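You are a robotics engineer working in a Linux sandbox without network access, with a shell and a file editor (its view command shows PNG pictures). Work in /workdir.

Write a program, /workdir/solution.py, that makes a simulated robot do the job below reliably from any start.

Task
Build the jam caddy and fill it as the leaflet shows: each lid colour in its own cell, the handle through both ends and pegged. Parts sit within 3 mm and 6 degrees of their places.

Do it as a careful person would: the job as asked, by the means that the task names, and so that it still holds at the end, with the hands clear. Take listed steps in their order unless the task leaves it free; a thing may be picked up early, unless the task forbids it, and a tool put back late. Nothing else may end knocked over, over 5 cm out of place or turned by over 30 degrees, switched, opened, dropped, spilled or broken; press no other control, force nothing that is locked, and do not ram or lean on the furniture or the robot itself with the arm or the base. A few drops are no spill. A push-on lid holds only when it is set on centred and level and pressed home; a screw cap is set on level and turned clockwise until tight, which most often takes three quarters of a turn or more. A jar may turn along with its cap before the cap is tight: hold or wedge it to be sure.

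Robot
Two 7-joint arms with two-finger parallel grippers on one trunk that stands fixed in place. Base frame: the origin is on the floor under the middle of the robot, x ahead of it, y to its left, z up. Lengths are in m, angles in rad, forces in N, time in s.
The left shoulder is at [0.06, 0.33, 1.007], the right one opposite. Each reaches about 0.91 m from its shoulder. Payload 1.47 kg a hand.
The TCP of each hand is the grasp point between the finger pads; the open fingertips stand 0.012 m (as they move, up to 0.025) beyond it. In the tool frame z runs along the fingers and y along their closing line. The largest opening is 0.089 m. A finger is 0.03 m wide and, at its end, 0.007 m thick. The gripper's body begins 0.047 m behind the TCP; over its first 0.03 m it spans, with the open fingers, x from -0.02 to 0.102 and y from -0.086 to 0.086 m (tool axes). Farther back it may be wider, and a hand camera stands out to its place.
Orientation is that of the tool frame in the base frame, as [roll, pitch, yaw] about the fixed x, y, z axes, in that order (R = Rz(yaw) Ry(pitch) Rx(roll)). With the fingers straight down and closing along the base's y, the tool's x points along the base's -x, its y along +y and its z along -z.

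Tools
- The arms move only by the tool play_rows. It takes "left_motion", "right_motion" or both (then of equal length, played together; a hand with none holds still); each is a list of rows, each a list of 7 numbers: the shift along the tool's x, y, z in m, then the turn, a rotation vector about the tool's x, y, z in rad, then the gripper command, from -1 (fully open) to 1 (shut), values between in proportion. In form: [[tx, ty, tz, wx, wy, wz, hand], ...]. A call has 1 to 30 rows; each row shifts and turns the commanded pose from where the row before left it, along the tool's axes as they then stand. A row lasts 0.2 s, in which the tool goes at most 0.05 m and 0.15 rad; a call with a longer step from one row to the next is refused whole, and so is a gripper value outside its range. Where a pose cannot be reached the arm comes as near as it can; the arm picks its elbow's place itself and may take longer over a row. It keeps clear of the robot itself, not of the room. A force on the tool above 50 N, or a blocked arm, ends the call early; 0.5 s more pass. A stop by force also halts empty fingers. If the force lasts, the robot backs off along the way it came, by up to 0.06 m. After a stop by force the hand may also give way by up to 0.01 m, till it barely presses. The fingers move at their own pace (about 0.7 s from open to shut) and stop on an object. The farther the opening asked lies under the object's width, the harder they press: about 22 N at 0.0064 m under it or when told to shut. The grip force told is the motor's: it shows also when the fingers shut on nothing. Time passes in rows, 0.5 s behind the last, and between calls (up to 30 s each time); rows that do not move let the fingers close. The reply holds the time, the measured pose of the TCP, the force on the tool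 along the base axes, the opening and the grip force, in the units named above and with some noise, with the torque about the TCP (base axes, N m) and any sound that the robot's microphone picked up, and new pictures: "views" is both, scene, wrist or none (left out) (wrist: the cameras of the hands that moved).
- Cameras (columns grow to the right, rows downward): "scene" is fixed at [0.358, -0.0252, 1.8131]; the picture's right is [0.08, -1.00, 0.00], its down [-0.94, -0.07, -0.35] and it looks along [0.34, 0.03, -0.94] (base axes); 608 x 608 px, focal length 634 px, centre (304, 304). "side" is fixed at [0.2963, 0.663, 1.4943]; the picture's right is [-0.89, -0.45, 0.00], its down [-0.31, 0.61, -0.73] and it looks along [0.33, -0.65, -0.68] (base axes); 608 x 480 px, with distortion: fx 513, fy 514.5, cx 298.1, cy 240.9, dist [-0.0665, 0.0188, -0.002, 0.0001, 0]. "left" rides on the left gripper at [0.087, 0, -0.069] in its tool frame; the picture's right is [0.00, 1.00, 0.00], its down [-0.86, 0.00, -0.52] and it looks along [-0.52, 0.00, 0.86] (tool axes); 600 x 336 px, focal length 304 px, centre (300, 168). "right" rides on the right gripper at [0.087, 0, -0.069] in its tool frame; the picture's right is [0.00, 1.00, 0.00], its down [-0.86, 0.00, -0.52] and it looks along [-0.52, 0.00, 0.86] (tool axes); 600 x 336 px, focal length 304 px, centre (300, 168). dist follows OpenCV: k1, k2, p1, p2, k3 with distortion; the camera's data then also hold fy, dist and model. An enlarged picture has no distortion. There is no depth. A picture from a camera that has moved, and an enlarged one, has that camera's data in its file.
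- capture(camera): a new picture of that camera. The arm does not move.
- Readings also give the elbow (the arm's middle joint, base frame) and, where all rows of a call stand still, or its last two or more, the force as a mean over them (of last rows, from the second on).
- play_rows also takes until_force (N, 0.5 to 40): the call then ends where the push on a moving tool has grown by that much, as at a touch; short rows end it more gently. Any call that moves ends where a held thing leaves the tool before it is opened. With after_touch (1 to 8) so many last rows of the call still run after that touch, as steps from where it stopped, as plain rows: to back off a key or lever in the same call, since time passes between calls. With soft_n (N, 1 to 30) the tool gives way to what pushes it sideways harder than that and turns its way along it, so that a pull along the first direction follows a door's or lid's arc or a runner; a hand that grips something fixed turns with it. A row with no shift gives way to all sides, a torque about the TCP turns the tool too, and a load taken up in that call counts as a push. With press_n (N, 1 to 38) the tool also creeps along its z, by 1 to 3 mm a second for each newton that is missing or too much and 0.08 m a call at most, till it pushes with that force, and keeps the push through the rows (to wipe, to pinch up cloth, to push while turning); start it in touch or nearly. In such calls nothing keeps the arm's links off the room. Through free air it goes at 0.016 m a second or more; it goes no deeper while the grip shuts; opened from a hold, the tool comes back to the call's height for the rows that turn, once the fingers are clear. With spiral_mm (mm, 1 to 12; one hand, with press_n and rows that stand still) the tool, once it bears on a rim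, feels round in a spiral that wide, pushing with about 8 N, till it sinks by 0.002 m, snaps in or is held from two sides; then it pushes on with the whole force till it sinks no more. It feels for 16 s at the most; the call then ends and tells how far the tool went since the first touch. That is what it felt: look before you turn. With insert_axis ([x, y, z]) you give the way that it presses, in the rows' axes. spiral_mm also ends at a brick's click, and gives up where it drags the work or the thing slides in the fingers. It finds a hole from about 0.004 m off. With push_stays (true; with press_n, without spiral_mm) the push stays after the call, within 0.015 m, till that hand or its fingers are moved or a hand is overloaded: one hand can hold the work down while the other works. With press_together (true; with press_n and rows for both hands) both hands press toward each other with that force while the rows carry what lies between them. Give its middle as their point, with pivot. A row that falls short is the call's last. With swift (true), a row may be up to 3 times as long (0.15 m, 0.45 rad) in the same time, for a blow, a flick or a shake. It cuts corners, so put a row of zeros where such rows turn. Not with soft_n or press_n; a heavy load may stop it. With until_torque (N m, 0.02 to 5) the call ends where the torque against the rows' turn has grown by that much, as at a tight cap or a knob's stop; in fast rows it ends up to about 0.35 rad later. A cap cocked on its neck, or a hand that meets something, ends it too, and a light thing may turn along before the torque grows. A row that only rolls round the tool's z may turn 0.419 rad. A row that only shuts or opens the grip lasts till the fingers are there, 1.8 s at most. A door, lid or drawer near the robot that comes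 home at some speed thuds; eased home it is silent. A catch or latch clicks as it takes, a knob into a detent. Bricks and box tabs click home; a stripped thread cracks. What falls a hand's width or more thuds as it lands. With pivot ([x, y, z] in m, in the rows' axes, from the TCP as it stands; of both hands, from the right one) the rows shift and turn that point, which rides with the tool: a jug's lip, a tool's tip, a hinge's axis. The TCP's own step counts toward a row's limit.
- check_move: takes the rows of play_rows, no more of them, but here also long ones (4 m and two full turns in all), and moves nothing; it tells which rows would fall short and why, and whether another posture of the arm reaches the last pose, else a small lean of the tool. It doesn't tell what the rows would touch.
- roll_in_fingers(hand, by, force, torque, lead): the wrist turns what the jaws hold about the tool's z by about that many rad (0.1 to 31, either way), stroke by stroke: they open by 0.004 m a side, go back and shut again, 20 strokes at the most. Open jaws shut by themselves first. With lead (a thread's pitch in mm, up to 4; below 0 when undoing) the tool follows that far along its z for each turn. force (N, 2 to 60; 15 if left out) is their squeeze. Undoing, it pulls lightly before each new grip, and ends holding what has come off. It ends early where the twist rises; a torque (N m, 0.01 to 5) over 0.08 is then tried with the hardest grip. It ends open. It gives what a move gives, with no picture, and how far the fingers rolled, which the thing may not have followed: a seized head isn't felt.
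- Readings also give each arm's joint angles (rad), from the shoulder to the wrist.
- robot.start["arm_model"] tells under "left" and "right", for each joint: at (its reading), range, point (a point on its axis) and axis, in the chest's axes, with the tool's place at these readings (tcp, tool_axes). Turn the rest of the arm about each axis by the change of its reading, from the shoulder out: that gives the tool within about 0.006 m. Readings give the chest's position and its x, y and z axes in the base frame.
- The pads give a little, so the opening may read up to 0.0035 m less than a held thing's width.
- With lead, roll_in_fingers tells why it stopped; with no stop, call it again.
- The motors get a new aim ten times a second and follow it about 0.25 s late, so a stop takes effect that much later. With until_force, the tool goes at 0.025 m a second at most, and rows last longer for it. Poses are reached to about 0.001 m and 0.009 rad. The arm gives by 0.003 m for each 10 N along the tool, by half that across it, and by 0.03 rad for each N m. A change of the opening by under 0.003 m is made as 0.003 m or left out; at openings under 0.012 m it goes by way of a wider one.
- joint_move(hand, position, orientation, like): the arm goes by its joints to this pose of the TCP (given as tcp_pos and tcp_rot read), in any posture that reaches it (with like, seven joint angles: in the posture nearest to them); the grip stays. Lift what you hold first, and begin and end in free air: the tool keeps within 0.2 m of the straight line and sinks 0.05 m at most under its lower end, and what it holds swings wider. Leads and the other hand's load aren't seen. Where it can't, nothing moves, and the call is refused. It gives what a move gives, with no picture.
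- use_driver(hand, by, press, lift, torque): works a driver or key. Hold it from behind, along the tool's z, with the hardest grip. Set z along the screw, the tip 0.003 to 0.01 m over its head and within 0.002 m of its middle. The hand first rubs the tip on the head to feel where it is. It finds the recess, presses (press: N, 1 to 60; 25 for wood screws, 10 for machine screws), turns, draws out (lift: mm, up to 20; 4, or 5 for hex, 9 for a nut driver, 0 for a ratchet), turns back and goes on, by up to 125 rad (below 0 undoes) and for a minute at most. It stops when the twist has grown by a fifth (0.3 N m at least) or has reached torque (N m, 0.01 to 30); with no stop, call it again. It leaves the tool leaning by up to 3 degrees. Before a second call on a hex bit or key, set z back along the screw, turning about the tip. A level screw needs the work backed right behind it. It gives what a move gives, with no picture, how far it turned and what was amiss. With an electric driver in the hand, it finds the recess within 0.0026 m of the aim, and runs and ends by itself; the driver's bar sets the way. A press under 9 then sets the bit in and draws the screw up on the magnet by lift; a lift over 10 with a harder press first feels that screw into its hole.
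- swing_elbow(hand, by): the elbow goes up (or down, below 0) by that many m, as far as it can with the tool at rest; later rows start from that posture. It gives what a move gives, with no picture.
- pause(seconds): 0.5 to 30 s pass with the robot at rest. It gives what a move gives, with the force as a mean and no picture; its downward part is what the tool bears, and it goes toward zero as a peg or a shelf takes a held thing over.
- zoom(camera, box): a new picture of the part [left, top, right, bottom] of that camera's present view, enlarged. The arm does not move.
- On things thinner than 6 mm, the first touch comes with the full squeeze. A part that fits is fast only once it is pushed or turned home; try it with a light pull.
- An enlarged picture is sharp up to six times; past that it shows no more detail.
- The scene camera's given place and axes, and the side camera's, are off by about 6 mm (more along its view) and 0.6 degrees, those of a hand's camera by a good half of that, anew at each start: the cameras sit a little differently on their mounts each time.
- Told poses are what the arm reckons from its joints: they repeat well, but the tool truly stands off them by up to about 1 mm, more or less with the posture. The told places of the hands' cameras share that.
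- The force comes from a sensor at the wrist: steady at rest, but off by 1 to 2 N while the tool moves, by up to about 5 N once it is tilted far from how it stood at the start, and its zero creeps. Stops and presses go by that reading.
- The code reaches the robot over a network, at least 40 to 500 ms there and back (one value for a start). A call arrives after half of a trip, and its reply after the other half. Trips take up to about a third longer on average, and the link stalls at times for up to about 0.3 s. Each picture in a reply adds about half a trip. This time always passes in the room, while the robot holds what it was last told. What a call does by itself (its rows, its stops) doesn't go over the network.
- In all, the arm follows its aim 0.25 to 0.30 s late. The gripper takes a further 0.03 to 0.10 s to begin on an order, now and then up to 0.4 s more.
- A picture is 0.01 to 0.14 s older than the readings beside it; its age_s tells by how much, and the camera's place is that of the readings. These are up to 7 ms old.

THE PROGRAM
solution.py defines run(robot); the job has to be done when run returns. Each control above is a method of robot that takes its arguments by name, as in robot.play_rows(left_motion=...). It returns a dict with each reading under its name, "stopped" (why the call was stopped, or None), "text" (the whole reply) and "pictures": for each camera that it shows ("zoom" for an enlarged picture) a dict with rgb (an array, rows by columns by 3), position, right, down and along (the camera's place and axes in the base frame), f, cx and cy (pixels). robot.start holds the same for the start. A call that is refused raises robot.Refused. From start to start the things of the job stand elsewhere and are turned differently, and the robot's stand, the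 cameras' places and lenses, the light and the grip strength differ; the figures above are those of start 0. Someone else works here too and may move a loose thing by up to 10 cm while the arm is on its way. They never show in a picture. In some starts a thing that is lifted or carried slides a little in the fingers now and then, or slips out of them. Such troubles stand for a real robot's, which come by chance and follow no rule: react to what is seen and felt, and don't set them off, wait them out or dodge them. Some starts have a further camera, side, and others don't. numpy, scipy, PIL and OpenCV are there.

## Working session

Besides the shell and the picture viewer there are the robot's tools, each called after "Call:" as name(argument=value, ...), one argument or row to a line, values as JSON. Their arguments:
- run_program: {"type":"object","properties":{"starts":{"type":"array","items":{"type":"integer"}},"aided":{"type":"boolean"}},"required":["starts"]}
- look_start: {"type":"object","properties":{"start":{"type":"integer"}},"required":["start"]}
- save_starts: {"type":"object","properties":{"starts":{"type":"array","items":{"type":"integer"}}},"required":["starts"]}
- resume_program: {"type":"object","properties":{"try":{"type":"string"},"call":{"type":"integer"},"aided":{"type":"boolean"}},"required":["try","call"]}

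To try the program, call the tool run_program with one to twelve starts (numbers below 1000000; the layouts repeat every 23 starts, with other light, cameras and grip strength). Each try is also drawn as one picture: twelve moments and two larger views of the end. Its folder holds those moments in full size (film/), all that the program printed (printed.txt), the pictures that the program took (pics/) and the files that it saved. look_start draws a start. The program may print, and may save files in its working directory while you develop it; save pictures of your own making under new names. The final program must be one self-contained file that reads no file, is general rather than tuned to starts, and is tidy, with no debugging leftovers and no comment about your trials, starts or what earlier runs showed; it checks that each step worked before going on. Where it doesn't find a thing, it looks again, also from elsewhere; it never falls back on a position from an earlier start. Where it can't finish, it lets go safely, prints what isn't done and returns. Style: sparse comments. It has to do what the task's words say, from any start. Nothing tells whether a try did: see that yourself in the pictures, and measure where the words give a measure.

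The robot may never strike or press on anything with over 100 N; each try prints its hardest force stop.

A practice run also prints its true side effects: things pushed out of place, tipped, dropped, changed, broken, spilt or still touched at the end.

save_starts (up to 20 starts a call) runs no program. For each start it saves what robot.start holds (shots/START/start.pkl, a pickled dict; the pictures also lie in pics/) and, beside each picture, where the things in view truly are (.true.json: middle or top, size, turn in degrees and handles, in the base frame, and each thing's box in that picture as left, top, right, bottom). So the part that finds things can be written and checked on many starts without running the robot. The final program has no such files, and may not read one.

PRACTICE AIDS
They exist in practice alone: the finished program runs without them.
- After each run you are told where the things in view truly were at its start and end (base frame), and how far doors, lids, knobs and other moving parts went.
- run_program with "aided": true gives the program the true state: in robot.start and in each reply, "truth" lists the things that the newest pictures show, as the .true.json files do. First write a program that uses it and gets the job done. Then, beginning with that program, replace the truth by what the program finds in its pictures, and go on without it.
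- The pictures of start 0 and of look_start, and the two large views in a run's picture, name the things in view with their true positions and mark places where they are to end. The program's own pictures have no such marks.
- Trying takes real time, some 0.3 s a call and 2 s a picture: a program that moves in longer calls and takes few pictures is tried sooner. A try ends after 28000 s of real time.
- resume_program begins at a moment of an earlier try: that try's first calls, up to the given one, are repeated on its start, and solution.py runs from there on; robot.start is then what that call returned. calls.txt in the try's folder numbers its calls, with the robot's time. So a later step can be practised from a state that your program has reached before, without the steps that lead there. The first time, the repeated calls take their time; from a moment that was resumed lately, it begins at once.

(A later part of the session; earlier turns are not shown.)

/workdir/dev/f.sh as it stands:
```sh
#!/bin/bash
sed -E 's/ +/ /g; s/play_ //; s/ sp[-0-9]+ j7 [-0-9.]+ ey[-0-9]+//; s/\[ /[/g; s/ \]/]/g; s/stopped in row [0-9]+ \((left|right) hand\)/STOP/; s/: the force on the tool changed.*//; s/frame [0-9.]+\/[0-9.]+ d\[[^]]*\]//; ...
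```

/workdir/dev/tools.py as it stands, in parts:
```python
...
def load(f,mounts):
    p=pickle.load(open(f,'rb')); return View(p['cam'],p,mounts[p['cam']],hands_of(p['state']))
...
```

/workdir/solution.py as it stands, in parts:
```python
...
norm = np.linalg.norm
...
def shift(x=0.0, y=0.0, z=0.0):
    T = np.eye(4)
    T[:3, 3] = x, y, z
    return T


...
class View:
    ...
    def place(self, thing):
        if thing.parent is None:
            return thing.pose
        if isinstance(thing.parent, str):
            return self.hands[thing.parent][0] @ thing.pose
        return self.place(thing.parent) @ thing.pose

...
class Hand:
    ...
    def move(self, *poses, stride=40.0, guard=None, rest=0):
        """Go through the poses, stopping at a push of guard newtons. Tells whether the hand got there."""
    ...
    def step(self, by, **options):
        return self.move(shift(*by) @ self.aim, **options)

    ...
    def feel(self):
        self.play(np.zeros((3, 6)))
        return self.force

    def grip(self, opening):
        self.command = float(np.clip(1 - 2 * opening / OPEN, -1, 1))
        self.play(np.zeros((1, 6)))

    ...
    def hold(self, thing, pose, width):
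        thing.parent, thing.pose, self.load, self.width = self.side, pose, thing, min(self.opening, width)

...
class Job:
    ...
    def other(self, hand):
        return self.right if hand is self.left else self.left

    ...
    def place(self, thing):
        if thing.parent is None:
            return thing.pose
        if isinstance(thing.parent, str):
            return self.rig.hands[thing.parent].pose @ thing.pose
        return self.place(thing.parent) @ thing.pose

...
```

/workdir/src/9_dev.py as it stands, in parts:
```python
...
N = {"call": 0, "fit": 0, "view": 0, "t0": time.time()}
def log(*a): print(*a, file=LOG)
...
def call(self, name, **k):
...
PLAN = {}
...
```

```bash
cd /workdir; cat src/4_world.py; cat src/9_dev.py; cat build.sh; ls dev | tr '\n' ' '
```

```text
# ---------------------------------------------------------------- what stands where

PARTS = ([("handle", "wood")] + [("jar", colour) for colour in LIDS]
         + 2 * [("slat", "paint")] + 2 * [("short divider", "pine")] + [("long divider", "pine")]
         + 2 * [("peg", "pink")])
RESTING = {"handle": 10.0, "peg": 1.0}
TABLE_EDGE, LEAFLET_FOOT = -320, 110
# How far a pose may be off, for the fits.
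ON_BOARD, IN_CADDY = (6, 6, 0.5, 0, 0, 3), (1.5, 1.5, 2, 1, 1, 1)
IN_HAND, HANGING = (0.4, 3, 3, 3, 0.5, 0.3), (0.4, 3, 3, 0.25, 0.25, 0.3)
OWN_VIEW, FAR_VIEW = (0.3, 0.3, 0.3, 0.04, 0.04, 0.04), (1, 1, 1, 0.1, 0.1, 0.1)
HAND_MOUNT, SCENE_MOUNT = (3, 3, 3, 0.4, 0.4, 0.4), (6, 6, 10, 0.6, 0.6, 0.6)


def bare(view, thing, world):
    """The pixels that show the near part of the board, with nothing known on it but the thing."""
    taken = [(o.shape, view.place(o)) for o in world if o is not thing and o.kind not in ("board", "holder")]
    known = ~(view.cover(taken, 2) | view.cover(view.hand_shapes(), 5))
    for board in (o for o in world if o.kind == "board" and o is not thing):
        where = apply(inv(board.pose), view.ground(view.grid * view.size, BOARD_Z))
        near_part = (where[..., 0] > -252) & (where[..., 0] < 62) & (np.abs(where[..., 1]) < 455)
        known &= cv2.resize(near_part.astype(np.float32), view.rgb.shape[1::-1]) > 0.5
    return known


def match(view, thing, world, guesses, reach, turns, cell):
    """The score and pose of each place near the guesses at which the thing's colour shows."""
    known, like, shape = bare(view, thing, world), view.colour(thing.colour), MARKS.get(thing.kind, thing.shape)
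    turns = (0,) if thing.kind in ROUND else turns
    return [peak for guess in guesses for peak in spot(view, shape, like, known, guess, reach, turns, cell)]


def hidden(view, thing, world):
    """Whether too little of the thing would show in the picture to judge by."""
    return len(view.tint(thing, world)) < len(MARKS.get(thing.kind, thing.shape).core) / 5


def sight(view, thing, world, reach=0):
    """Fix a loose thing's pose from one picture, if it shows within reach of where it was. Returns how well it shows."""
    before = thing.pose
    standing = tilt(before) < 0.5 and before[2, 3] < BOARD_Z + 11
    starts = [(before, COARSE[2:])]
    if reach and standing:
        turns, cell = (span(6, 2), 1.0) if reach < 50 else (span(90, 5), 2.0)
        _, seen = match(view, thing, world, [before], reach, turns, cell)[0]
        if thing.kind == "frame":
            wide, turns = span(reach + 15, 1 + reach / 60), span(reach / 4, 1 + reach / 60)
            starts.append((scan([view], thing, world, wide, wide, 0, 0, 0, turns), COARSE[2:]))
        for thing.pose in (before, seen):
            turns = 0 if thing.kind in ROUND else span(4, 1)
            starts.append((scan([view], thing, world, span(10, 1), span(18, 1.5), 0, 0, 0, turns), FINE))
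        starts.append((seen, COARSE))
    elif reach:
        beside = np.array([shift(x, y) for x, y in itertools.product(span(5, 1), repeat=2)])
        starts.append((plainest([view], thing, world, beside @ before), FINE))
    share, tint = settle([view], thing, world, starts, ON_BOARD if standing else 6 * (0.7,))
    coloured = thing.kind == "frame" or tint > (0.1 if share > 0.8 else 0.25)
    if share > (0.62 - 0.17 * tint if reach and standing else 0.45) and (coloured or share > 0.7 and not standing):
        return share
    thing.pose = before
    return 0.0


def register(views, frame, world):
    """Fit the mount of a hand's camera and the frame to that camera's pictures. Tells whether they match."""
    mount, start, results = views[0].mount, raised(frame.pose, BOARD_Z - frame.pose[2, 3]), []
    free = {frame: (6, 6, 0.2, 0, 0, 3), mount: HAND_MOUNT}
    for depth in span(14, 7):
        mount.pose, frame.pose = shift(z=depth), start
        frame.pose = scan(views[:1], frame, world, span(40, 2), span(40, 2), 0, 0, 0, span(3, 1.5))
        for count in range(len(views)):
            share, _ = fit(views[:count + 1], [frame], world, free, (10, 8) * (count > 0) + COARSE)[frame]
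        results.append((share, mount.pose, frame.pose))
    _, mount.pose, frame.pose = max(results, key=lambda result: result[0])
    return fit(views, [frame], world, free | {view: OWN_VIEW for view in views})[frame][0] > 0.65


def sunk(view, thing, world):
    """How deep the thing would reach into any other."""
    others = [o for o in world if o is not thing and o.kind != "holder" and (thing.kind, o.kind) != ("peg", "handle")]
    return -min(gap(thing.shape, thing.pose, o.shape, view.place(o)) for o in others)


def facing(views, T):
    """The picture that has this place nearest to its middle."""
    return min(views, key=lambda view: norm(view.project(T[:3, 3])[0] - view.size / 2))


def search(views, thing, world):
    """Look for a standing thing all over the board, by its colour and then its edges. Tells whether it shows."""
    tiles = [world[0].pose @ shift(x, y, RESTING.get(thing.kind, 0)) for x in (-190, -50) for y in range(-420, 421, 140)]
    owners = [facing(views, T) for T in tiles]
    results, tried = [], []
    for turns in ((0,), span(90, 10)):
        found = [(score, pose, view) for view in views for score, pose in
                 match(view, thing, world, [T for T, owner in zip(tiles, owners) if owner is view], 80, turns, 2.0)]
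        found.sort(key=lambda peak: -peak[0])
        for score, pose, view in found[:14]:
            if score >= found[0][0] / 2 and all(apart(thing.shape, pose, other) > 8 for other in tried):
                tried.append(pose)
                thing.pose = pose
                share = sight(view, thing, world, 15) * (sunk(view, thing, world) < 5)
                if share > 0.8:
                    return True
                results.append((share * (1 + 0.4 * tinted([view], thing, world)), share, thing.pose))
        _, share, thing.pose = max(results, key=lambda result: result[0])
        if share > (0.5 if thing.kind in (*ROUND, "frame") else 0.66):
            return True
    return False


def changed(view, before):
    """How much each pixel differs from an earlier picture of the same view, by more than a shadow would."""
    now, then = (np.log(cv2.GaussianBlur(v.rgb.astype(np.float32), (0, 0), 1.5) + 12) for v in (view, before))
    d = now - then - np.median(now - then, axis=(0, 1))
    return np.max([np.ptp(d, axis=2) / 0.22, d.mean(2) / 0.3, d.mean(2) / -1.2], axis=0).clip(0, 1)


def strays(view, thing, world, before=None):
    """Patches of the thing's colour that nothing known explains: area, place, picture and pixels of each."""
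    odd = bare(view, thing, world).astype(np.float32)
    if before:
        new = changed(view, before) * ~view.cover(view.hand_shapes(), 8)
        for other in (o for o in world if o.parent):
            new *= 1 - view.cover([(other.shape, view.place(other))], 3) * (view.colour(other.colour) > 0.2)
        if thing.colour == "pine":
            new *= 1 - view.cover([(o.shape, o.pose) for o in world if o.kind == "frame"], 8) * view.colour("brown")
        odd = np.maximum(odd, new)
    found, least = [], 0.06 * np.sort(np.ptp(MARKS.get(thing.kind, thing.shape).corners, axis=0))[1:].prod()
    for centre, _, pixels in blobs(cv2.GaussianBlur(view.colour(thing.colour) * odd, (0, 0), 1.5), 12):
        point = view.ground(centre, BOARD_Z + 20)
        area = len(pixels) * (view.project(point)[1] / view.f) ** 2
        if area > least and TABLE_EDGE < apply(inv(world[0].pose), point)[0] < LEAFLET_FOOT:
            found.append((area, point, view, pixels))
    return found


def placings(views, thing, pixels):
    """Poses of the thing's coloured part, unrolled, that lie behind these pixels of the last picture."""
    centre, heights = pixels.mean(0), BOARD_Z + np.arange(-6, 150, 3 if thing.kind in ROUND else 6)
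    if thing.kind in ROUND:
        poses, line = [shift(*views[-1].ground(centre, z)) for z in heights], span(3, 3)
    else:
        way = np.linalg.svd(pixels - centre, full_matrices=False)[2][0]
        ends = centre + np.outer(np.percentile((pixels - centre) @ way, (1, 99)), way)
        poses, length = [], np.ptp(thing.shape.corners[:, 1])
        for levels in itertools.product(heights, heights):
            a, b = map(views[-1].ground, ends, levels)
            x, y, z = unit(b - a)
            if norm(b - a) < length + 20:
                poses += [shift(*(a + b) / 2) @ turn(z=np.degrees(np.arctan2(-x, y))) @ turn(x=np.degrees(np.arcsin(z)))
                          @ shift(y=s * (length - norm(b - a)) / 2) for s in (-1, 0, 1)]
        line = span(length / 2 - 5, 8)
    if not poses:
        return np.zeros((0, 4, 4))
    poses, votes, seen = np.array(poses), 0, 1
    for view in views:
        uv = view.project(apply(poses, np.outer(line, (0, 1, 0))))[0]
        known = view.inside(uv) * (1 - sample(view.cover(view.hand_shapes(), 4).astype(np.float32), uv))
        votes, seen = votes + (known * sample(view.colour(thing.colour), uv)).sum(1), seen + known.sum(1)
    return poses[votes / seen > max(0.3, 0.8 * (votes / seen).max())]


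def neck(views, pose):
    """How plainly the pale neck of a lying jar shows between lid and jam."""
    crest = 23 * unit(pose[2, :3] * (1, 1, 0)) + np.outer((37, 51, 42, 44, 46), UP)
    lines = np.array([apply(pose @ turn(z=a), crest) for a in span(40, 20)])
    pale = np.vstack([sample(view.tones.min(2), view.project(lines)[0]) for view in views])
    return np.median(pale[:, 2:].max(1) - pale[:, :2].max(1))


def recognise(views, thing, world, pixels):
    """Fit the thing, in any attitude, to a patch of its colour in the last picture. Tells whether it matches."""
    shape, mark, results = thing.shape, MARKS.get(thing.kind, thing.shape), []

    def below_ground(pose):
        corners = apply(inv(world[0].pose) @ pose, shape.corners)
        on_board = (np.abs(corners[:, :2]) < BOARD_HALF - 5).all(1)
        return np.max(np.where(on_board, 0, -BOARD_THICK) - corners[:, 2])

    def judge(pose):
        thing.pose = raised(pose, max(0.0, below_ground(pose)))
        thing.pose = scan(views, thing, world, span(10, 2), span(15, 2.5), span(12, 2), 0, 0, 0)
        share, weight = fit(views, [thing], world, {thing: (10, 10, 10, 15, 15, 15)}, COARSE)[thing]
        tint = tinted(views, thing, world)
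        explained = views[-1].cover([(shape, thing.pose)], 4)[pixels[:, 1], pixels[:, 0]].mean()
        depth = max(sunk(views[0], thing, world[1:]), below_ground(thing.pose) / 3)
        worth = (share - 0.35) * weight * (0.5 + tint) * (0.5 + explained) * np.clip(1.5 - depth / 4, 0.1, 1)
        plain = share > 0.5 and tint > (0.1 if share > 0.7 else 0.4)
        results.append((worth, plain and explained > 0.5 and depth < 3, thing.pose))

    poses = placings(views, thing, pixels)
    if not len(poses):
        return False
    if thing.kind in ROUND:
        attitudes = [np.eye(4), turn(x=180)] + [turn(z=a) @ turn(x=b) for a in range(0, 360, 30) for b in (45, 90)]
    else:
        attitudes = [turn(y=a) for a in range(0, 180, 15)]
    for T in attitudes:
        rolled = poses @ T @ shift(*-mark.middle)
        thing.pose = rolled[len(rolled) // 2]
        judge(plainest(views, thing, world, rolled))
    flip = about(shape.middle, turn(y=180))
    twins = {"peg": about(mark.middle, turn(x=180)), "handle": about(shape.middle, turn(y=90))}
    for _, _, pose in sorted(results, key=lambda result: -result[0])[:3]:
        judge(pose @ twins.get(thing.kind, flip))
    _, matches, pose = max(results, key=lambda result: result[0])
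    if thing.kind == "jar" and 45 < tilt(pose) < 135:
        pose = max(pose, pose @ flip, key=lambda T: neck(views, T))
    elif thing.kind in ("jar", "slat", "handle"):
        pose = min(pose, pose @ flip, key=tilt)
    elif thing.kind == "peg" and 70 < tilt(pose) < 100 and apply(pose, mark.middle)[2] < BOARD_Z + 12:
        axis = unit(np.cross(UP, pose[:3, 2]))  # It rests on the side of its head, which is the heavier end.
        pose = about(apply(pose, mark.middle), turn(*axis * (90 - tilt(pose)))) @ pose
    thing.pose = raised(pose, below_ground(pose) if below_ground(pose) > -5.5 else 0)
    return matches


# ================= dev hooks =================
import pickle, re, sys, time, copy, traceback
np.set_printoptions(precision=2, suppress=True, linewidth=200)
LOG = open("log.txt", "w", buffering=1) if not sys.modules.get("tools") else sys.stdout
TXT = open("texts.txt", "w", buffering=1) if not sys.modules.get("tools") else None
N = {"call": 0, "fit": 0, "view": 0, "t0": time.time()}
def log(*a): print(*a, file=LOG)
def p4(T): return f"({T[0,3]:.1f},{T[1,3]:.1f},{T[2,3]:.1f} h{heading(T):.2f} t{tilt(T):.1f})"
_call = Rig.call
def call(self, name, **k):
    r = _call(self, name, **k); N["call"] += 1
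    if name not in ("capture", "zoom"):
        h = self.hands[k.get("hand") or ("left" if "left_motion" in k else "right")]
        snd = [l for l in r["text"].split("\n") if re.match(r"\s*(sound|heard|micro|note|warn)", l, re.I)]
        log(f"  #{N['call']} {name[:5]} {h.side[0]} {p4(h.pose)} w{h.opening:.1f} F{h.force} sp{h.spare_reach(h.pose):.0f} j7 {h.joints[6]:.1f} ey{h.elbow[1]:.0f}",
            k.get("until_force", ""), (r["stopped"] or "")[:75], r.get("heard") or "")
        N["text"] = r["text"]; TXT.write(f"#{N['call']} {sorted(set(r) - set(self.robot.start))} {r['text']}\n")
    return r
Rig.call = call
_look = Rig.look
def look(self, *a, **k):
    v = _look(self, *a, **k); N["view"] += 1; v.id = N["view"]; return v
Rig.look = look
def strip(v):
    return dict(camera=v.camera, rgb=cv2.imencode(".png", v.rgb)[1], told=v.told, f=v.f, centre=v.centre, hands=v.hands, cream=v.cream, mount=v.mount.pose, nudge=v.nudge)
def dump(name, views, world, **more):
    idx = {id(t): i for i, t in enumerate(world)}
    W = [(t.kind, t.pose, t.colour, idx.get(id(t.parent), t.parent) if isinstance(t.parent, Thing) else t.parent, [k for k, s in HOLDERS.items() if s is t.shape]) for t in world]
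    pickle.dump(dict(views=[strip(v) for v in views], world=W, **more), open(name + ".pkl", "wb"))
_fit = fit
QUIET = [0]
def fit(views, used, world, free, reaches=FINE):
    if QUIET[0]: return _fit(views, used, world, free, reaches)
    N["fit"] += 1; before = {t: t.pose for t in used}
    dump(f"fit{N['fit']:03d}", views, world, used=[world.index(t) for t in used if t in world], reaches=reaches,
         free=[(("thing", world.index(k)) if isinstance(k, Thing) else ("view", views.index(k)) if isinstance(k, View) else ("mount", [v.camera for v in views if v.mount is k][0]), s) for k, s in free.items()])
    out = _fit(views, used, world, free, reaches)
    log(f" fit{N['fit']}", *[f"{t.name} {out[t][0]:.2f}/{out[t][1]} d{untwist(inv(before[t]) @ t.pose)}" for t in used],
        *[f"mount {untwist(k.pose)}" for k in free if isinstance(k, Mount)], "nudge", *[f"{norm(k.nudge[:3,3]):.2f}" for k in free if isinstance(k, View)])
    return out
_settle = settle
def settle(views, thing, world, starts, spread):
    QUIET[0] += 1; b = starts[0][0]
    try: r = _settle(views, thing, world, starts, spread)
    finally: QUIET[0] -= 1
    N["settled"] = r
    if apart(thing.shape, b, thing.pose) > 1.5 and not N.get("sighting"): log(f" settle {thing.name} {r[0]:.2f} {r[1]:.2f} d{untwist(inv(b) @ thing.pose)}")
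    return r
_sight = sight
def sight(view, thing, world, reach=0):
    if view.camera != "scene": dump(f"sight{view.id:03d}", [view], world, used=[world.index(thing)])
    N["sighting"] = 1; b = thing.pose; ok = _sight(view, thing, world, reach); N["sighting"] = 0
    log(f" sight{getattr(view, 'id', 0)} {thing.name} r{reach} {bool(ok)} {N['settled'][0]:.2f} {N['settled'][1]:.2f} {p4(thing.pose)} moved {apart(thing.shape, b, thing.pose):.1f}"); return ok
_search = search
def search(views, thing, world):
    if thing.kind in ("frame", "handle") and TXT: dump(f"search_{thing.kind}", views, world, truth=N.get("truth"), start=N.get("truth0"))
    return _search(views, thing, world)
_register = register
def register(views, frame, world):
    if TXT: dump(f"register{views[0].id:03d}", views, world, used=[world.index(frame)])
    QUIET[0] += 1
    try: ok = _register(views, frame, world); r = _fit(views, [frame], world, {}, (0.6,))[frame]
    finally: QUIET[0] -= 1
    if TXT: log(f" register {ok} {r[0]:.2f}/{r[1]:.0f} mount {untwist(views[0].mount.pose)} frame {p4(frame.pose)}")
    return ok
_recognise = recognise
def recognise(views, thing, world, pixels):
    key = {"red": "strawb", "orange": "apricot", "purple": "plum", "green": "goose", "blue": "blueb", "yellow": "lemon"}.get(thing.colour, thing.kind)
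    T = N.get("truth") or []
    log("  truth", [(t.get("centre"), t.get("yaw"), t.get("tilt"), t.get("foot_top_z")) for t in (T.get("things", T) if isinstance(T, dict) else T) if key in t["name"]])
    n = max(v.id for v in views); dump(f"carve{n:03d}", views, world + [thing], used=[len(world)], pixels=pixels)
    QUIET[0] += 1
    try: ok = _recognise(views, thing, world, pixels)
    finally: QUIET[0] -= 1
    log(f" carve{n} {thing.name} {views[-1].camera} {len(pixels)}px -> {ok} middle {apply(thing.pose, thing.shape.middle).round()} h{heading(thing.pose):.0f} t{tilt(thing.pose):.0f}"); return ok
def traced(name):
    f = getattr(Job, name)
    def g(self, *a, **k):
        log(f"{name} {' '.join(x.name if isinstance(x, Thing) else x.side for x in a if isinstance(x, (Thing, Hand)))} [call {N['call']}, {time.time() - N['t0']:.0f}s]")
        r = f(self, *a, **k)
        if name.startswith("choose") and r: log("   ->", r[0].side, round(r[1], 1), p4(r[2]), "slant", r[3], "held", untwist(r[4]))
        if name in ("set_in", "review"): log("   => ", a[0].name, p4(a[0].pose), f"misfit {self.misfit(a[0])[0]:.1f}")
        if name == "locate": log("   found ", a[0].name, p4(a[0].pose))
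        if name == "line_up": log("   lined", untwist(inv(a[2]()) @ self.place(a[1])))
        if name == "ease": log("   eased", r)
        return r
    setattr(Job, name, g)
for n in "survey find_parts draw_frame_near calibrate calibrate_scene seat release set_in choose choose_anyhow thread take_end centre_handle review line_up ease locate recover hand_over clear_hands check_frame set_down finish".split():
    traced(n)
def tinit(self, *a): log("TROUBLE", *a); Exception.__init__(self, *a)
Trouble.__init__ = tinit
_insist = Job.insist
def insist(self, step, *a):
    try: return _insist(self, step, *a)
    except Exception:
        log(traceback.format_exc()[-900:]); dump("end", [self.rig.look(c) for c in ("scene", "left", "right")], self.world); raise
Job.insist = insist


# ---- injected drops (recovery practice)
import os, json, glob
PLAN = {}
_init = Job.__init__
def init(self, robot):
    _init(self, robot); N["job"] = self; N["truth0"] = robot.start.get("truth")
    if os.path.exists("/workdir/dev/drops.json") and not sys.modules.get("tools"):
        D = json.load(open("/workdir/dev/drops.json")); key = np.round(robot.start["left_tcp_pos"], 3)
        n = min(D["keys"], key=lambda k: norm(np.array(D["keys"][k]) - np.r_[robot.start["left_tcp_pos"], robot.start["right_tcp_pos"]]))
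        PLAN.update(D["plans"].get(n, {})); log("PLAN", n, PLAN)
    if os.path.exists("/workdir/dev/options.json") and not sys.modules.get("tools"):
        PLAN.update(json.load(open("/workdir/dev/options.json"))); log("OPTIONS", PLAN)
Job.__init__ = init
_play = Hand.play
def play(self, steps, guard=None):
    job = N["job"]; t = self.load
    i = str(job.parts.index(t)) if t in job.parts else None
    if i in PLAN.get("drop", {}) and not guard and np.abs(steps).max() > 0:
        left = PLAN["drop"][i]
        if left >= len(steps): PLAN["drop"][i] = left - len(steps)
        else:
            del PLAN["drop"][i]; wide = float(np.clip(1 - 2 * (self.opening + 10) / OPEN, -1, 1))
            rows = [[*map(float, s[:3] / 1000), *map(float, np.radians(s[3:])), self.command if k < left else wide] for k, s in enumerate(list(steps[:left + 2]) + [np.zeros(6)])]
            self.rig.call("play_rows", **{f"{self.side}_motion": rows[-30:]}); self.command = wide
            self.aim, self.load = self.pose, None
            log("DROP", t.name, p4(job.place(t))); raise Trouble(f"the {t.name} has slipped from the fingers")
    return _play(self, steps, guard)
Hand.play = play
_call2 = Rig.call
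def call2(self, name, **k):
    r = _call2(self, name, **k)
    if r.get("truth"): N["truth"] = r["truth"]
    return r
Rig.call = call2
_insist2 = Job.insist
def insist2(self, step, *a):
    if a and PLAN:
        i = self.parts.index(a[0])
        if i in PLAN.get("skip", []) or (a[0].base is not self.frame and a[0].base not in self.done): return log("SKIP", a[0].name)
        try: return _insist2(self, step, *a)
        except Exception as e:
            log("GAVEUP", a[0].name, e)
            try: self.finish()
            except Exception as e: log("finish failed", e)
    else: return _insist2(self, step, *a)
Job.insist = insist2
_run = Job.run
def run2(self):
    if os.path.exists("/workdir/dev/prepare_only"):
        try: self.insist(self.prepare)
        except Exception as e: print("FAILED", e); log(traceback.format_exc()[-900:])
        return
    return _run(self)
Job.run = run2
_find = Job.find_parts
def find2(self):
    r = _find(self)
    T = N.get("truth0") or []; T = T.get("things", T) if isinstance(T, dict) else T
    log("PARTS board", p4(self.board.pose), "frame", p4(self.frame.pose), [(t["name"], t.get("centre")) for t in T if "caddy" in t["name"] or "frame" in t["name"]][:1], " ".join(f"{t.name[:3]}({t.pose[0,3]-self.board.pose[0,3]:.0f},{t.pose[1,3]-self.board.pose[1,3]:.0f})" for t in r))
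    return r
Job.find_parts = find2
_review = Job.review
def review2(self, peg):
    _review(self, peg)
    if peg is self.parts[-1] and PLAN.get("again", 0) > 0:
        PLAN["again"] -= 1
        for p in self.parts[-2:]:
            T = N.get("truth") or []; T = T.get("things", T) if isinstance(T, dict) else T
            log("AGAIN", [(t["name"], t.get("centre")) for t in T if t["name"][:3] in ("peg", "han", "cad")])
            self.done.remove(p); self.attach(p, None)
            def again(p):
                if p in self.world and p.parent is None and self.misfit(p)[0] < IN_PLACE: 
                    hand = self.take(p); self.park(hand)
                self.set_in(p)
            self.insist(again, p)
        for p in self.parts[-2:]: self.insist(self.review, p)
Job.review = review2

# ---- the frame is moved without the job knowing
_insist3 = Job.insist
def insist3(self, step, *a):
    if a and str(self.parts.index(a[0])) in PLAN.get("shove", {}):
        dx, dy, da = PLAN["shove"].pop(str(self.parts.index(a[0])))
        frame, hand = self.frame, self.left
        believed = frame.pose
        self.park(self.right)
        H = shift(0, 89.3, PEAK) @ tool(180, 30)
        if self.approach(hand, frame, 7.9, frame.pose @ H, play=37):
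            end = shift(dx, dy) @ frame.pose @ turn(z=da)
            hand.move(end @ inv(frame.pose) @ hand.aim, stride=8)
            hand.grip(30); hand.move(raised(hand.aim, 70)); hand.grip(OPEN); self.park(hand)
            log("SHOVED to", p4(end))
        frame.pose = believed
    return _insist3(self, step, *a)
Job.insist = insist3

# ---- resume from a saved world (dev/resume.json: {start: [run dir, pickle]})
import types
def LENS(c): return types.SimpleNamespace(usual=c, cream=c)
def _views(d, rig):
    out = []
    for s in d["views"]:
        T = s["told"]; m = rig.mounts[s["camera"]]
        p = dict(rgb=cv2.imdecode(s["rgb"], 1), position=T[:3, 3] / 1000, right=T[:3, 0], down=T[:3, 1], along=T[:3, 2], f=s["f"], cx=s["centre"][0] + .5, cy=s["centre"][1] + .5)
        out.append(View(s["camera"], p, m, s["hands"], LENS(s["cream"])))
    return out
def revive(self, run, name):
    d = pickle.load(open(f"{run}/{name}.pkl", "rb"))
    self.earlier = _views(pickle.load(open(f"{run}/search_handle.pkl", "rb")), self.rig)
    last = [f for f in sorted(glob.glob(f"{run}/fit*.pkl"))][5]
    for s in pickle.load(open(last, "rb"))["views"]: self.rig.mounts[s["camera"]].pose = s["mount"]
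    W = [Thing(k, p, c, HOLDERS[h[0]] if h else None, par) for k, p, c, par, h in d["world"]]
    for t in W:
        if isinstance(t.parent, int): t.parent = W[t.parent]
    lost = W[d["used"][0]]
    self.board, self.frame = W[0], [t for t in W if t.kind == "frame"][0]
    self.world = [t for t in W if t is not lost]; parts = []
    def add(name, base, goal):
        c = [t for t in W if t.name == name and t not in parts]
        t = min(c, key=lambda t: (norm((t.pose - goal)[:3, 3]) if t.parent and norm((t.pose - goal)[:3, 3]) < 10 else 5000 if t.parent else 20 if t is lost else t.pose[0, 3]))
        t.base, t.goal, t.home = base, goal, self.frame.pose[:3, 3] + (0, -300 if t.kind in ("jar", "handle") else 300, 0)
        parts.append(t)
        if t.parent: self.done.append(t)
        return t
    for side in BOTH: add("slat", self.frame, shift(side * SLAT_X, 0, FLOOR))
    spine = add("long divider", self.frame, shift(z=FLOOR))
    for side in BOTH: add("short divider", spine, shift(y=-side * NOTCH_Y) @ turn(z=90))
    for (row, column), colour in zip(itertools.product(range(2), range(3)), "purple orange red yellow blue green".split()):
        add(f"{colour} jar", self.frame, shift((2 * row - 1) * CELL_X, (column - 1) * CELL_Y, FLOOR))
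    bar = add("handle", self.frame, shift(z=HOLE_Z - 8))
    for side in BOTH: add("peg", bar, shift(0, side * PEG_Y, 16 - PEG_SHAFT))
    self.parts = parts; PLAN["skip"] = [i for i, t in enumerate(parts) if t in self.done] + PLAN.get("skip", [])
    log("REVIVED", lost.name, PLAN)
    for h in self.hands: h.command = float(np.clip(1 - 2 * h.opening / OPEN, -1, 1))
    self.clear_hands(); self.check_frame()
_init2 = Job.__init__
def init2(self, robot):
    if "arm_model" in robot.start and "scene" in robot.start.get("pictures", {}) and robot.start.get("clock", 0) < 5: return _init2(self, robot)
    R = json.load(open("/workdir/dev/resume.json")); n = min(R, key=lambda k: abs(R[k][2] - robot.start["clock"]))
    run, name, _, skip = R[n]; start = pickle.load(open(f"/workdir/shots/{run.split('start')[-1]}/start.pkl", "rb"))
    class Robot:
        def __getattr__(s, k): return start | {k: v for k, v in robot.start.items() if k != "pictures"} if k == "start" else getattr(robot, k)
    _init2(self, Robot()); PLAN.clear(); PLAN["skip"] = skip
    self.prepare = lambda: revive(self, run, name)
Job.__init__ = init2

# ---- options {"jars": 1}: odd starts drop a late jar over the caddy, even ones leave the jars off centre
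_seat, _centre, _set_in4 = Job.seat, Job.centre_jar, Job.set_in
def seat4(self, hand, thing, goal):
    key = int(abs(self.rig.robot.start["left_tcp_pos"][1]) * 1e4); i = self.parts.index(thing)
    if PLAN.get("jars") and key % 2 and i in (7 + key // 2 % 4, 10) and not PLAN.get(f"dropped{i}"):
        PLAN[f"dropped{i}"] = 1; look = self.inspect
        def once(*a):
            look(*a); PLAN.setdefault("drop", {})[str(i)] = 0; del self.inspect
        self.inspect = once
    _seat(self, hand, thing, goal)
    if PLAN.get("jars") and not key % 2 and thing.kind == "jar":
        a = (key + 2 * i) % 4; hand.step((2 * (1 - 2 * (a % 2)), 2 * (1 - 2 * (a // 2)), 1), stride=2, guard=3); N["lazy"] = True
def centre4(self, hand, jar):
    log("CENTRE", jar.name, (jar.pose - jar.goal)[:3, 3], "lazy" * N.get("lazy", False))
    if not N.get("lazy"): _centre(self, hand, jar)
def set_in4(self, thing):
    try: return _set_in4(self, thing)
    finally: N["lazy"] = False
Job.seat, Job.centre_jar, Job.set_in = seat4, centre4, set_in4

# ---- dev/askew: the handle is pushed off centre before the pegs are reviewed
_review5 = Job.review
def review5(self, thing):
    if thing.kind == "peg" and os.path.exists("/workdir/dev/askew") and not N.get("askew"):
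        N["askew"] = 1; key = int(abs(self.rig.robot.start["left_tcp_pos"][1]) * 1e4); bar = thing.base
        self.take_end(bar); self.right.step((0, round((2 if key % 2 else -2) - bar.pose[1, 3]), 0), stride=2, guard=3); self.release(self.right, self.frame)
        log("ASKEW", p4(bar.pose))
    _review5(self, thing)
Job.review = review5
#!/bin/bash
cd /workdir; cat src/[1-8]_*.py > solution.py
if [ "$1" = dev ]; then cat src/9_dev.py >> solution.py; fi
cp solution.py dev/sol.py
__pycache__ cases.pkl cases.py ctl.py cv.py drops.023.json drops.old.json e1.py e2.py e3.py e4.py e5.py ed.py ez.py fit001.pkl fit002.pkl fit003.pkl fit004.pkl fit005.pkl fit006.pkl fit007.pkl fit008.pkl fit009.pkl fit010.pkl fit011.pkl fitframe.py geo.py ik.py kin.py lg.sh lib.py lp.sh mkdrops.py mos.py options_pegs.json.off park.py pegv.py resume.json show.py sim.py sol.py sv.sh sw.py t1.py t2.py t20.py t21.py t22.py t23.py t24.py t25.py t3.py t30.py t31.py t32.py t4.py t40.py t41.py t42.py t43.py t44.py t45.py t46.py t47.py t5.py t50.py t51.py t52.py t53.py t54.py t6.py t60.py t61.py t62.py t63.py t64.py t65.py t66.py t67.py t68.py t69.py t7.py t70.py t71.py t72.py t73.py t74.py t75.py t76.py t77.py t78.py t79.py t8.py t80.py t81.py t9.py tools.py tr.sh 
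```

```bash
cd /workdir; for d in runs/*; do n=$(ls $d 2>/dev/null | wc -l); echo -n "$(basename $d):$n "; done | tr ' ' '\n' | tail -75 | tr '\n' ' '; echo; cat dev/f.sh; cat dev/ed.py; cat dev/tools.py | head -80
```

```text
026_start116:153 026_start117:154 026_start118:160 026_start119:150 026_start120:185 026_start121:152 026_start122:152 026_start123:153 026_start124:147 026_start125:89 026_start126:141 027_start125:33 028_start122:22 029_start120:20 030_start127:0 030_start128:0 030_start129:0 030_start130:0 030_start131:0 030_start132:0 030_start138:0 030_start139:0 030_start140:0 030_start141:0 030_start142:0 030_start143:0 031_start144:0 031_start145:0 031_start146:0 031_start147:0 031_start148:0 031_start149:0 031_start150:0 031_start151:0 031_start152:0 031_start153:0 036_start149:0 036_start194:0 036_start200:0 036_start243:0 036_start256:0 036_start257:0 036_start258:0 036_start262:0 036_start265:0 036_start281:0 036_start37:0 036_start39:0 037_start154:0 037_start155:0 037_start161:0 037_start162:0 037_start163:0 037_start164:0 037_start165:0 037_start166:0 037_start167:0 037_start168:0 037_start169:0 037_start170:0 038_start164:0 039_start164:0 040_start171:0 040_start172:0 040_start173:0 040_start174:0 040_start175:0 040_start176:0 040_start177:0 040_start178:0 040_start184:0 040_start185:0 040_start186:0 040_start187:0 041_start185:0 
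def sub(f,*pairs):
    f='/workdir/src/'+f; s=open(f).read()
    for a,b in pairs:
        assert s.count(a)==1,(f,a,s.count(a))
        s=s.replace(a,b)
    open(f,'w').write(s)
def between(f,a,b,new):
    f='/workdir/src/'+f; s=open(f).read(); i=s.index(a); j=s.index(b,i); open(f,'w').write(s[:i]+new+s[j:])
import sys,pickle; sys.path.insert(0,'/workdir/dev')
from sol import *
np.set_printoptions(precision=2,suppress=True,linewidth=170)
def hands_of(st):
    out={}
    for h in ('left','right'):
        T=shift(*np.array(st[h+'_tcp_pos'])*1000); T[:3,:3]=Rotation.from_euler('xyz',st[h+'_tcp_rot']).as_matrix()
        out[h]=(T,st[h+'_width']*1000)
    return out
def load(f,mounts):
    p=pickle.load(open(f,'rb')); return View(p['cam'],p,mounts[p['cam']],hands_of(p['state']))
def overlay(v,used,world,hand=False):
    im=v.rgb.copy()
    if hand:
        for s,T in v.hand_shapes():
            for o in v.outlines(s,T): cv2.polylines(im,[o.astype(np.int32)],True,(0,255,255),1)
    for t in used:
        k,X,uv,n,sc,w=v.edges(t,world)
        if len(k)==0: continue
        off,c=v.nearest_edge(uv,n,np.maximum(.7*sc,1.5))
        for a,o,cc,s in zip(uv,off,c,sc):
            cv2.circle(im,(int(a[0]*16),int(a[1]*16)),10,(0,255,0) if abs(o/s)<max(.4,.6/s) and cc>.05 else (255,0,255),-1,cv2.LINE_AA,4)
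    return im
def mosaic(ims,cols,out='/tmp/v.png'):
    h=max(i.shape[0] for i in ims); w=max(i.shape[1] for i in ims)
    ims=[cv2.copyMakeBorder(i,0,h-i.shape[0],0,w-i.shape[1],0) for i in ims]
    while len(ims)%cols: ims.append(ims[0]*0)
    cv2.imwrite(out,np.vstack([np.hstack(ims[i:i+cols]) for i in range(0,len(ims),cols)])[...,::-1])
def restore(f):
    d=pickle.load(open(f,'rb')); mounts={}; views=[]
    for s in d['views']:
        m=mounts.setdefault(s['camera'],Mount()); m.pose=s['mount']; T=s['told']
        p=dict(rgb=cv2.imdecode(s['rgb'],1),position=T[:3,3]/1000,right=T[:3,0],down=T[:3,1],along=T[:3,2],f=s['f'],cx=s['centre'][0]+.5,cy=s['centre'][1]+.5)
        v=View(s['camera'],p,m,s['hands'],LENS(s['cream'])); v.nudge=s['nudge']; views.append(v)
    W=[Thing(k,p,c,HOLDERS[h[0]] if h else None,par) for k,p,c,par,h in d['world']]
    for t in W:
        if isinstance(t.parent,int): t.parent=W[t.parent]
    used=[W[i] for i in d.get('used',[])]
    free={(W[k] if a=='thing' else views[k] if a=='view' else mounts[k]):s for (a,k),s in d.get('free',[])}
    return views,used,W,free,d.get('reaches')
class FakeRobot:
    def __init__(s,n): s.start=pickle.load(open(f'/workdir/shots/{n}/start.pkl','rb'))
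def job_from(f,start=0):
    V,U,W,free,re=restore(f); job=Job(FakeRobot(start)); job.world=W
    job.frame=[t for t in W if t.kind=='frame'][0]; job.board=W[0]
    for h,(T,o) in V[0].hands.items(): H=job.rig.hands[h]; H.pose=H.aim=T; H.opening=o
    return job,V,U,Wcat: dev/f.sh: No such file or directory
```

```bash
cd /workdir; cat dev/options_pegs.json.off; echo; ls *.sh dev/*.sh dev/t8[2-9].py dev/t9*.py 2>&1 | tr '\n' ' '; python3 -c "
import json;d=json.load(open('shots/0/pics/000_scene.true.json')) if __import__('os').path.exists('shots/0/pics/000_scene.true.json') else None;print(str(d)[:1500])"; ls shots/0 shots/0/pics; grep -n "choose peg" -A1 runs/026_start11[5-9]/log.txt | grep -- '->' | head -12 | cut -c1-170; ls -la shots | wc -l; ls keep
```

```text
{"skip":[0,1,2,3,4,5,6,7,8,9,10],"again":1}

ls: cannot access 'dev/t8[2-9].py': No such file or directory build.sh dev/lg.sh dev/lp.sh dev/sv.sh dev/t9.py dev/tr.sh {'time_s': 0.0, 'things': [{'name': 'caddy frame', 'centre': [0.746, 0.0, 0.795], 'size': [0.187, 0.141, 0.128], 'yaw': -91.0, 'tilt': 0, 'foot_top_z': [0.731, 0.858], 'box': [252, 255, 368, 346]}, {'name': 'side slat', 'centre': [0.6, 0.302, 0.748], 'size': [0.17, 0.007, 0.034], 'yaw': -91.0, 'tilt': 0, 'foot_top_z': [0.731, 0.765], 'box': [77, 361, 180, 377]}, {'name': 'side slat', 'centre': [0.655, 0.301, 0.748], 'size': [0.17, 0.007, 0.034], 'yaw': -91.0, 'tilt': 0, 'foot_top_z': [0.731, 0.765], 'box': [84, 330, 184, 347]}, {'name': 'long divider', 'centre': [0.713, 0.3, 0.748], 'size': [0.17, 0.012, 0.034], 'yaw': -91.0, 'tilt': 0, 'foot_top_z': [0.731, 0.765], 'box': [90, 298, 189, 317]}, {'name': 'short divider', 'centre': [0.772, 0.37, 0.748], 'size': [0.109, 0.006, 0.034], 'yaw': -91.0, 'tilt': 0, 'foot_top_z': [0.731, 0.765], 'box': [75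, 267, 140, 281]}, {'name': 'short divider', 'centre': [0.771, 0.225, 0.748], 'size': [0.109, 0.006, 0.034], 'yaw': -91.0, 'tilt': 0, 'foot_top_z': [0.731, 0.765], 'box': [155, 273, 218, 287]}, {'name': 'strawberry jam jar', 'centre': [0.683, -0.294, 0.76], 'size': [0.046, 0.046, 0.058], 'yaw': -116.0, 'tilt': 0, 'foot_top_z': [0.731, 0.789], 'box': [461, 328, 496, 362]}, {'name': 'apricot jam jar', 'centre': [0.597, -0.378, 0.76], 'size': [0.046, 0.046, 0.058], 'yaw': -99.0, 'tilt': 0, 'foot_top_z': [0.731, 0.789], 'box': [511, 381, 549, 415]}, {'name': 'plum jam jar', 'centre': [0.684, -0.209, 0.76], 'size': [0.046, 0.046, 0.058], '
shots/0:
pics
start.pkl

shots/0/pics:
000_left.json
000_left.png
000_left.true.json
000_right.json
000_right.png
000_right.true.json
000_scene.json
000_scene.png
000_scene.true.json
000_side.json
000_side.png
000_side.true.json
runs/026_start115/log.txt-646-   -> left 14.0 (599.3,176.3,784.7 h104.00 t160.0) held [  -4.38   -0.     54.49 -116.4   116.4   -20.53]
runs/026_start115/log.txt-689-   -> left 14.0 (597.3,175.8,783.6 h113.59 t159.4) held [  -4.38   -0.     54.49 -116.4   116.4   -20.53]
runs/026_start115/log.txt-732-   -> left 14.0 (663.5,178.7,784.7 h119.00 t160.0) held [   0.31   -0.     56.2  -116.4   116.4   -20.53]
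runs/026_start116/log.txt-638-   -> left 14.0 (584.0,184.4,784.7 h107.80 t160.0) held [  -4.38   -0.     54.49 -116.4   116.4   -20.53]
runs/026_start116/log.txt-681-   -> left 14.0 (647.1,185.1,785.2 h137.86 t170.0) held [   5.85   -0.     55.07 -122.05  122.05  -10.68]
runs/026_start116/log.txt-720-   -> left 6.0 (717.5,161.0,762.2 h116.05 t174.8) held [  1.    -0.    21.76  69.28 -69.28 -69.28]
runs/026_start117/log.txt-756-   -> left 14.0 (561.3,233.2,784.1 h106.00 t165.0) held [   3.38   -0.     54.8  -119.27  119.27  -15.7 ]
runs/026_start117/log.txt-796-   -> left 14.0 (564.7,234.4,783.0 h104.40 t164.6) held [   3.38   -0.     54.8  -119.27  119.27  -15.7 ]
runs/026_start117/log.txt-838-   -> left 14.0 (626.3,235.2,786.7 h121.00 t160.0) held [  -0.37   -0.     58.08 -116.4   116.4   -20.53]
runs/026_start118/log.txt-637-   -> left 14.0 (603.5,150.1,784.7 h103.04 t160.0) held [  -4.38   -0.     54.49 -116.4   116.4   -20.53]
runs/026_start118/log.txt-678-   -> left 14.0 (667.7,150.8,786.7 h118.04 t160.0) held [  -0.37   -0.     58.08 -116.4   116.4   -20.53]
runs/026_start118/log.txt-843-   -> left 6.0 (616.8,190.1,758.2 h133.86 t174.8) held [ -1.    -0.    21.76 -69.28  69.28 -69.28]
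135
src_016
src_018
src_020
src_022
src_023
src_024
src_025
src_027
src_036
```

```bash
cd /workdir; cat src/[1-8]_*.py | cmp - solution.py && python3 -c "import solution; print('ok')"; ls -la dev/*.json dev/askew dev/prepare_only 2>&1 | cut -c1-120; ls shots | tr '\n' ' '; mkdir -p keep/src_041 && cp src/* keep/src_041/; sync; grep -n "release left" -B8 -A8 runs/026_start126/log.txt | tail -40 | cut -c1-190
```

```text
ok
ls: cannot access 'dev/askew': No such file or directory
ls: cannot access 'dev/prepare_only': No such file or directory
-rw-r--r-- 1 agent agent 2931 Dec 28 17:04 dev/drops.023.json
-rw-r--r-- 1 agent agent 3156 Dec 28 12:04 dev/drops.old.json
-rw-r--r-- 1 agent agent  209 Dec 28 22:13 dev/resume.json
0 1 10 11 115 116 117 118 119 12 120 121 122 123 124 125 126 129 13 14 149 15 16 17 18 184 185 186 187 188 189 19 190 191 192 193 194 195 196 197 198 199 2 200 201 207 208 209 210 211 212 213 214 215 216 217 218 219 220 221 222 223 224 23 230 231 232 233 234 235 236 237 238 239 24 240 241 242 243 244 245 246 247 25 253 254 255 256 257 258 259 26 260 261 262 263 264 265 266 267 268 269 27 270 276 277 278 279 28 280 281 29 3 30 31 32 33 34 35 36 37 38 39 4 40 41 42 5 6 7 8 9 330- fit32 frame 0.92/1341.0 d[ 0.9  -0.72  0.28  0.   -0.    0.18] nudge 0.37 1.60 0.87
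331- settle short divider 0.97 0.72 d[-0.62  0.52 -1.26  0.93 -0.04  0.29]
332- fit33 frame 0.91/1342.0 d[ 0.04  0.02  0.02 -0.    0.    0.05] long divider 0.95/278.5 d[-0.02  0.01 -0.01  0.   -0.05 -0.09] short divider 0.97/258.5 d[ 0.14 -0.02 -0.05  0.14 -0.13  0
333-   =>  short divider (-0.7,28.0,0.2 h90.71 t0.8) misfit 1.3
--
651-   lined [-0.53 -0.02  0.79  0.16 -0.18  0.13]
652-ease left [call 511, 1429s]
653-  #512 play_ l (593.1,94.3,910.1 h150.50 t164.0) w13.5 F[0.36 0.63 1.42] sp191 j7 -0.2 ey274   
654-  #513 play_ l (592.1,94.3,893.9 h150.50 t164.0) w13.5 F[0.21 0.04 1.56] sp195 j7 -0.2 ey272 3  
655-  #514 play_ l (592.3,94.2,891.8 h150.50 t164.0) w13.5 F[ 0.39 -0.07  1.52] sp196 j7 -0.2 ey271 3  
656-   eased True
657-centre_handle left handle [call 514, 1439s]
658-  #515 play_ l (592.6,94.3,885.6 h150.67 t164.0) w13.5 F[ 0.6 -0.1  1.5] sp197 j7 -0.2 ey266 3  
659:release left handle [call 515, 1441s]
660-  #516 play_ l (592.4,94.2,885.6 h150.50 t164.0) w21.6 F[ 0.66 -0.11  1.49] sp197 j7 -0.2 ey266   
661-  #517 play_ l (592.9,95.0,935.4 h150.61 t163.9) w21.6 F[0.2 0.3 1. ] sp184 j7 -0.2 ey277   
662-  #518 play_ l (593.0,95.0,935.3 h150.61 t163.9) w88.5 F[0.25 0.07 0.96] sp184 j7 -0.2 ey277   
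663- fit84 frame 0.93/806.5 d[ 1.13 -0.03  0.06  0.    0.    0.01] nudge 0.22 1.54 0.73
664- fit85 frame 0.93/806.0 d[ 0.01  0.04  0.04  0.   -0.    0.03] handle 0.98/441.6970562748477 d[ 0.01 -0.18  0.16 -0.1   0.03 -0.01] peg 0.99/69.0 d[ 0.04  0.17  0.02  0.07  0.12 -0.01] n
665-   =>  peg (-0.4,102.5,-6.0 h0.00 t0.3) misfit 0.8
666-set_in peg [call 521, 1450s]
667-choose peg [call 521, 1450s]
--
691-   lined [0.23 0.56 1.1  0.08 0.11 0.21]
692-ease left [call 542, 1503s]
693-  #543 play_ l (586.1,-111.0,914.4 h165.84 t161.2) w13.5 F[ 0.66 -0.1   1.46] sp93 j7 0.5 ey173   
694-  #544 play_ l (586.4,-111.0,898.2 h165.84 t161.2) w13.5 F[0.34 0.42 1.32] sp96 j7 0.5 ey170 3  
695-  #545 play_ l (586.5,-111.2,896.2 h165.84 t161.2) w13.5 F[0.12 0.09 1.19] sp96 j7 0.5 ey170 3  
696-   eased True
697-centre_handle left handle [call 545, 1511s]
698-  #546 play_ l (586.6,-111.3,889.1 h165.84 t161.2) w13.5 F[0.9 0.2 1. ] sp98 j7 0.5 ey169 3  
699:release left handle [call 546, 1513s]
700-  #547 play_ l (586.4,-111.3,889.9 h165.84 t161.2) w21.6 F[0.54 0.29 1.47] sp98 j7 0.5 ey169   
701-  #548 play_ l (586.0,-111.3,939.2 h165.84 t161.2) w21.6 F[0.8 0.5 1.2] sp87 j7 0.5 ey178   
702-  #549 play_ l (586.1,-111.3,939.4 h165.84 t161.2) w88.5 F[0.63 0.6  1.39] sp87 j7 0.5 ey178   
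703- fit90 frame 0.86/1416.5 d[ 0.54 -0.55  0.13  0.   -0.    0.26] nudge 0.26 1.98 0.34
704- settle handle 0.94 0.97 d[-0.27 -1.69  0.09  0.    0.09  0.09]
705- fit91 frame 0.87/1421.0 d[-0.06 -0.02  0.04  0.   -0.    0.02] handle 0.94/509.39411254969536 d[ 0.01 -0.25  0.16 -0.    0.12 -0.03] peg 0.98/62.0 d[ 0.18  0.18 -0.19  0.09  0.06 -0.04]
706-   =>  peg (-0.7,-101.5,-6.0 h0.00 t0.2) misfit 0.8
707-review peg [call 552, 1522s]
```

```bash
cd /workdir; cat >> src/9_dev.py <<'EOF'

# ---- options {"pegtest": n}: the first peg is let go n times, from several heights and with side loads
_release6 = Job.release
def truth_of(word, near):
    T = N.get("truth") or []; T = T.get("things", T) if isinstance(T, dict) else T
    c = [np.r_[np.array(t["centre"]) * 1000, t.get("tilt", 0)] for t in T if word in t["name"]]
    return min(c, key=lambda p: norm(p[:3] - near)) if c else np.full(4, np.nan)
def release6(self, hand, parent, slant=False):
    peg = hand.load
    if PLAN.get("pegtest", 0) > 0 and peg.kind == "peg" and parent is peg.base and peg is self.parts[-2]:
        hand.step((0, 12, 0), stride=3); parent.pose = parent.pose @ shift(y=12)
        A, held, at = hand.aim, peg.pose, self.place(peg)[:3, 3] + (0, 0, 10)
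        def state():
            self.rig.call("capture", camera=self.other(hand).side); return [truth_of(w, at) for w in ("peg", "handle", "frame")]
        home = state(); log("PEGHOME", *home)
        while PLAN["pegtest"] > 0:
            PLAN["pegtest"] -= 1
            h, dx, dy = [(10, 0, 0), (10, 1, 0), (4, 0, 0), (10, -1, 0), (0, 0, 0), (10, 0, 2)][PLAN["pegtest"] % 6]
            hand.move(shift(0, -dy, h - 10) @ A, shift(dx, 0, h - 10) @ A, rest=3); F = hand.force
            hand.load = None; hand.grip(hand.opening + 8)
            now = state(); d = [a - b for a, b in zip(now, home)]
            log("PEGTEST", h, dx, dy, "F", *F.round(1), "peg", *d[0].round(), "bar", *d[1][:3].round(), "frame", *d[2][:3].round())
            if not (abs(d[0][2] + 10) < 2.5 and abs(d[0][1] - d[1][1]) < 2.5 and abs(d[0][1]) < 9):
                hand.feel(); now = state(); d = [a - b for a, b in zip(now, home)]
                log("PEGODD", *d[0].round(), "bar", *d[1][:3].round())
                if not (abs(d[0][2] + 10) < 2.5 and abs(d[0][1] - d[1][1]) < 2.5 and abs(d[0][1]) < 9): break
            if abs(d[0][1]) > 2: hand.step((0, round(d[0][1]), 0), stride=3)
            hand.move(shift(0, round(d[0][1]) * (abs(d[0][1]) > 2), -10) @ A); hand.grip(0)
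            if hand.opening < 10: break
            hand.hold(peg, held, 14); hand.move(A, stride=5)
        else:
            hand.step((0, -12, 0), stride=3); parent.pose = parent.pose @ shift(y=-12)
        hand.load = peg
    return _release6(self, hand, parent, slant)
Job.release = release6
EOF
echo '{"skip":[0,1,2,3,4,5,6,7,8,9,10],"pegtest":72}' > dev/options.json; ./build.sh dev; python3 -m py_compile solution.py
rm -rf runs/01[0-6]_* ; sync
```

```text
(no output)
```

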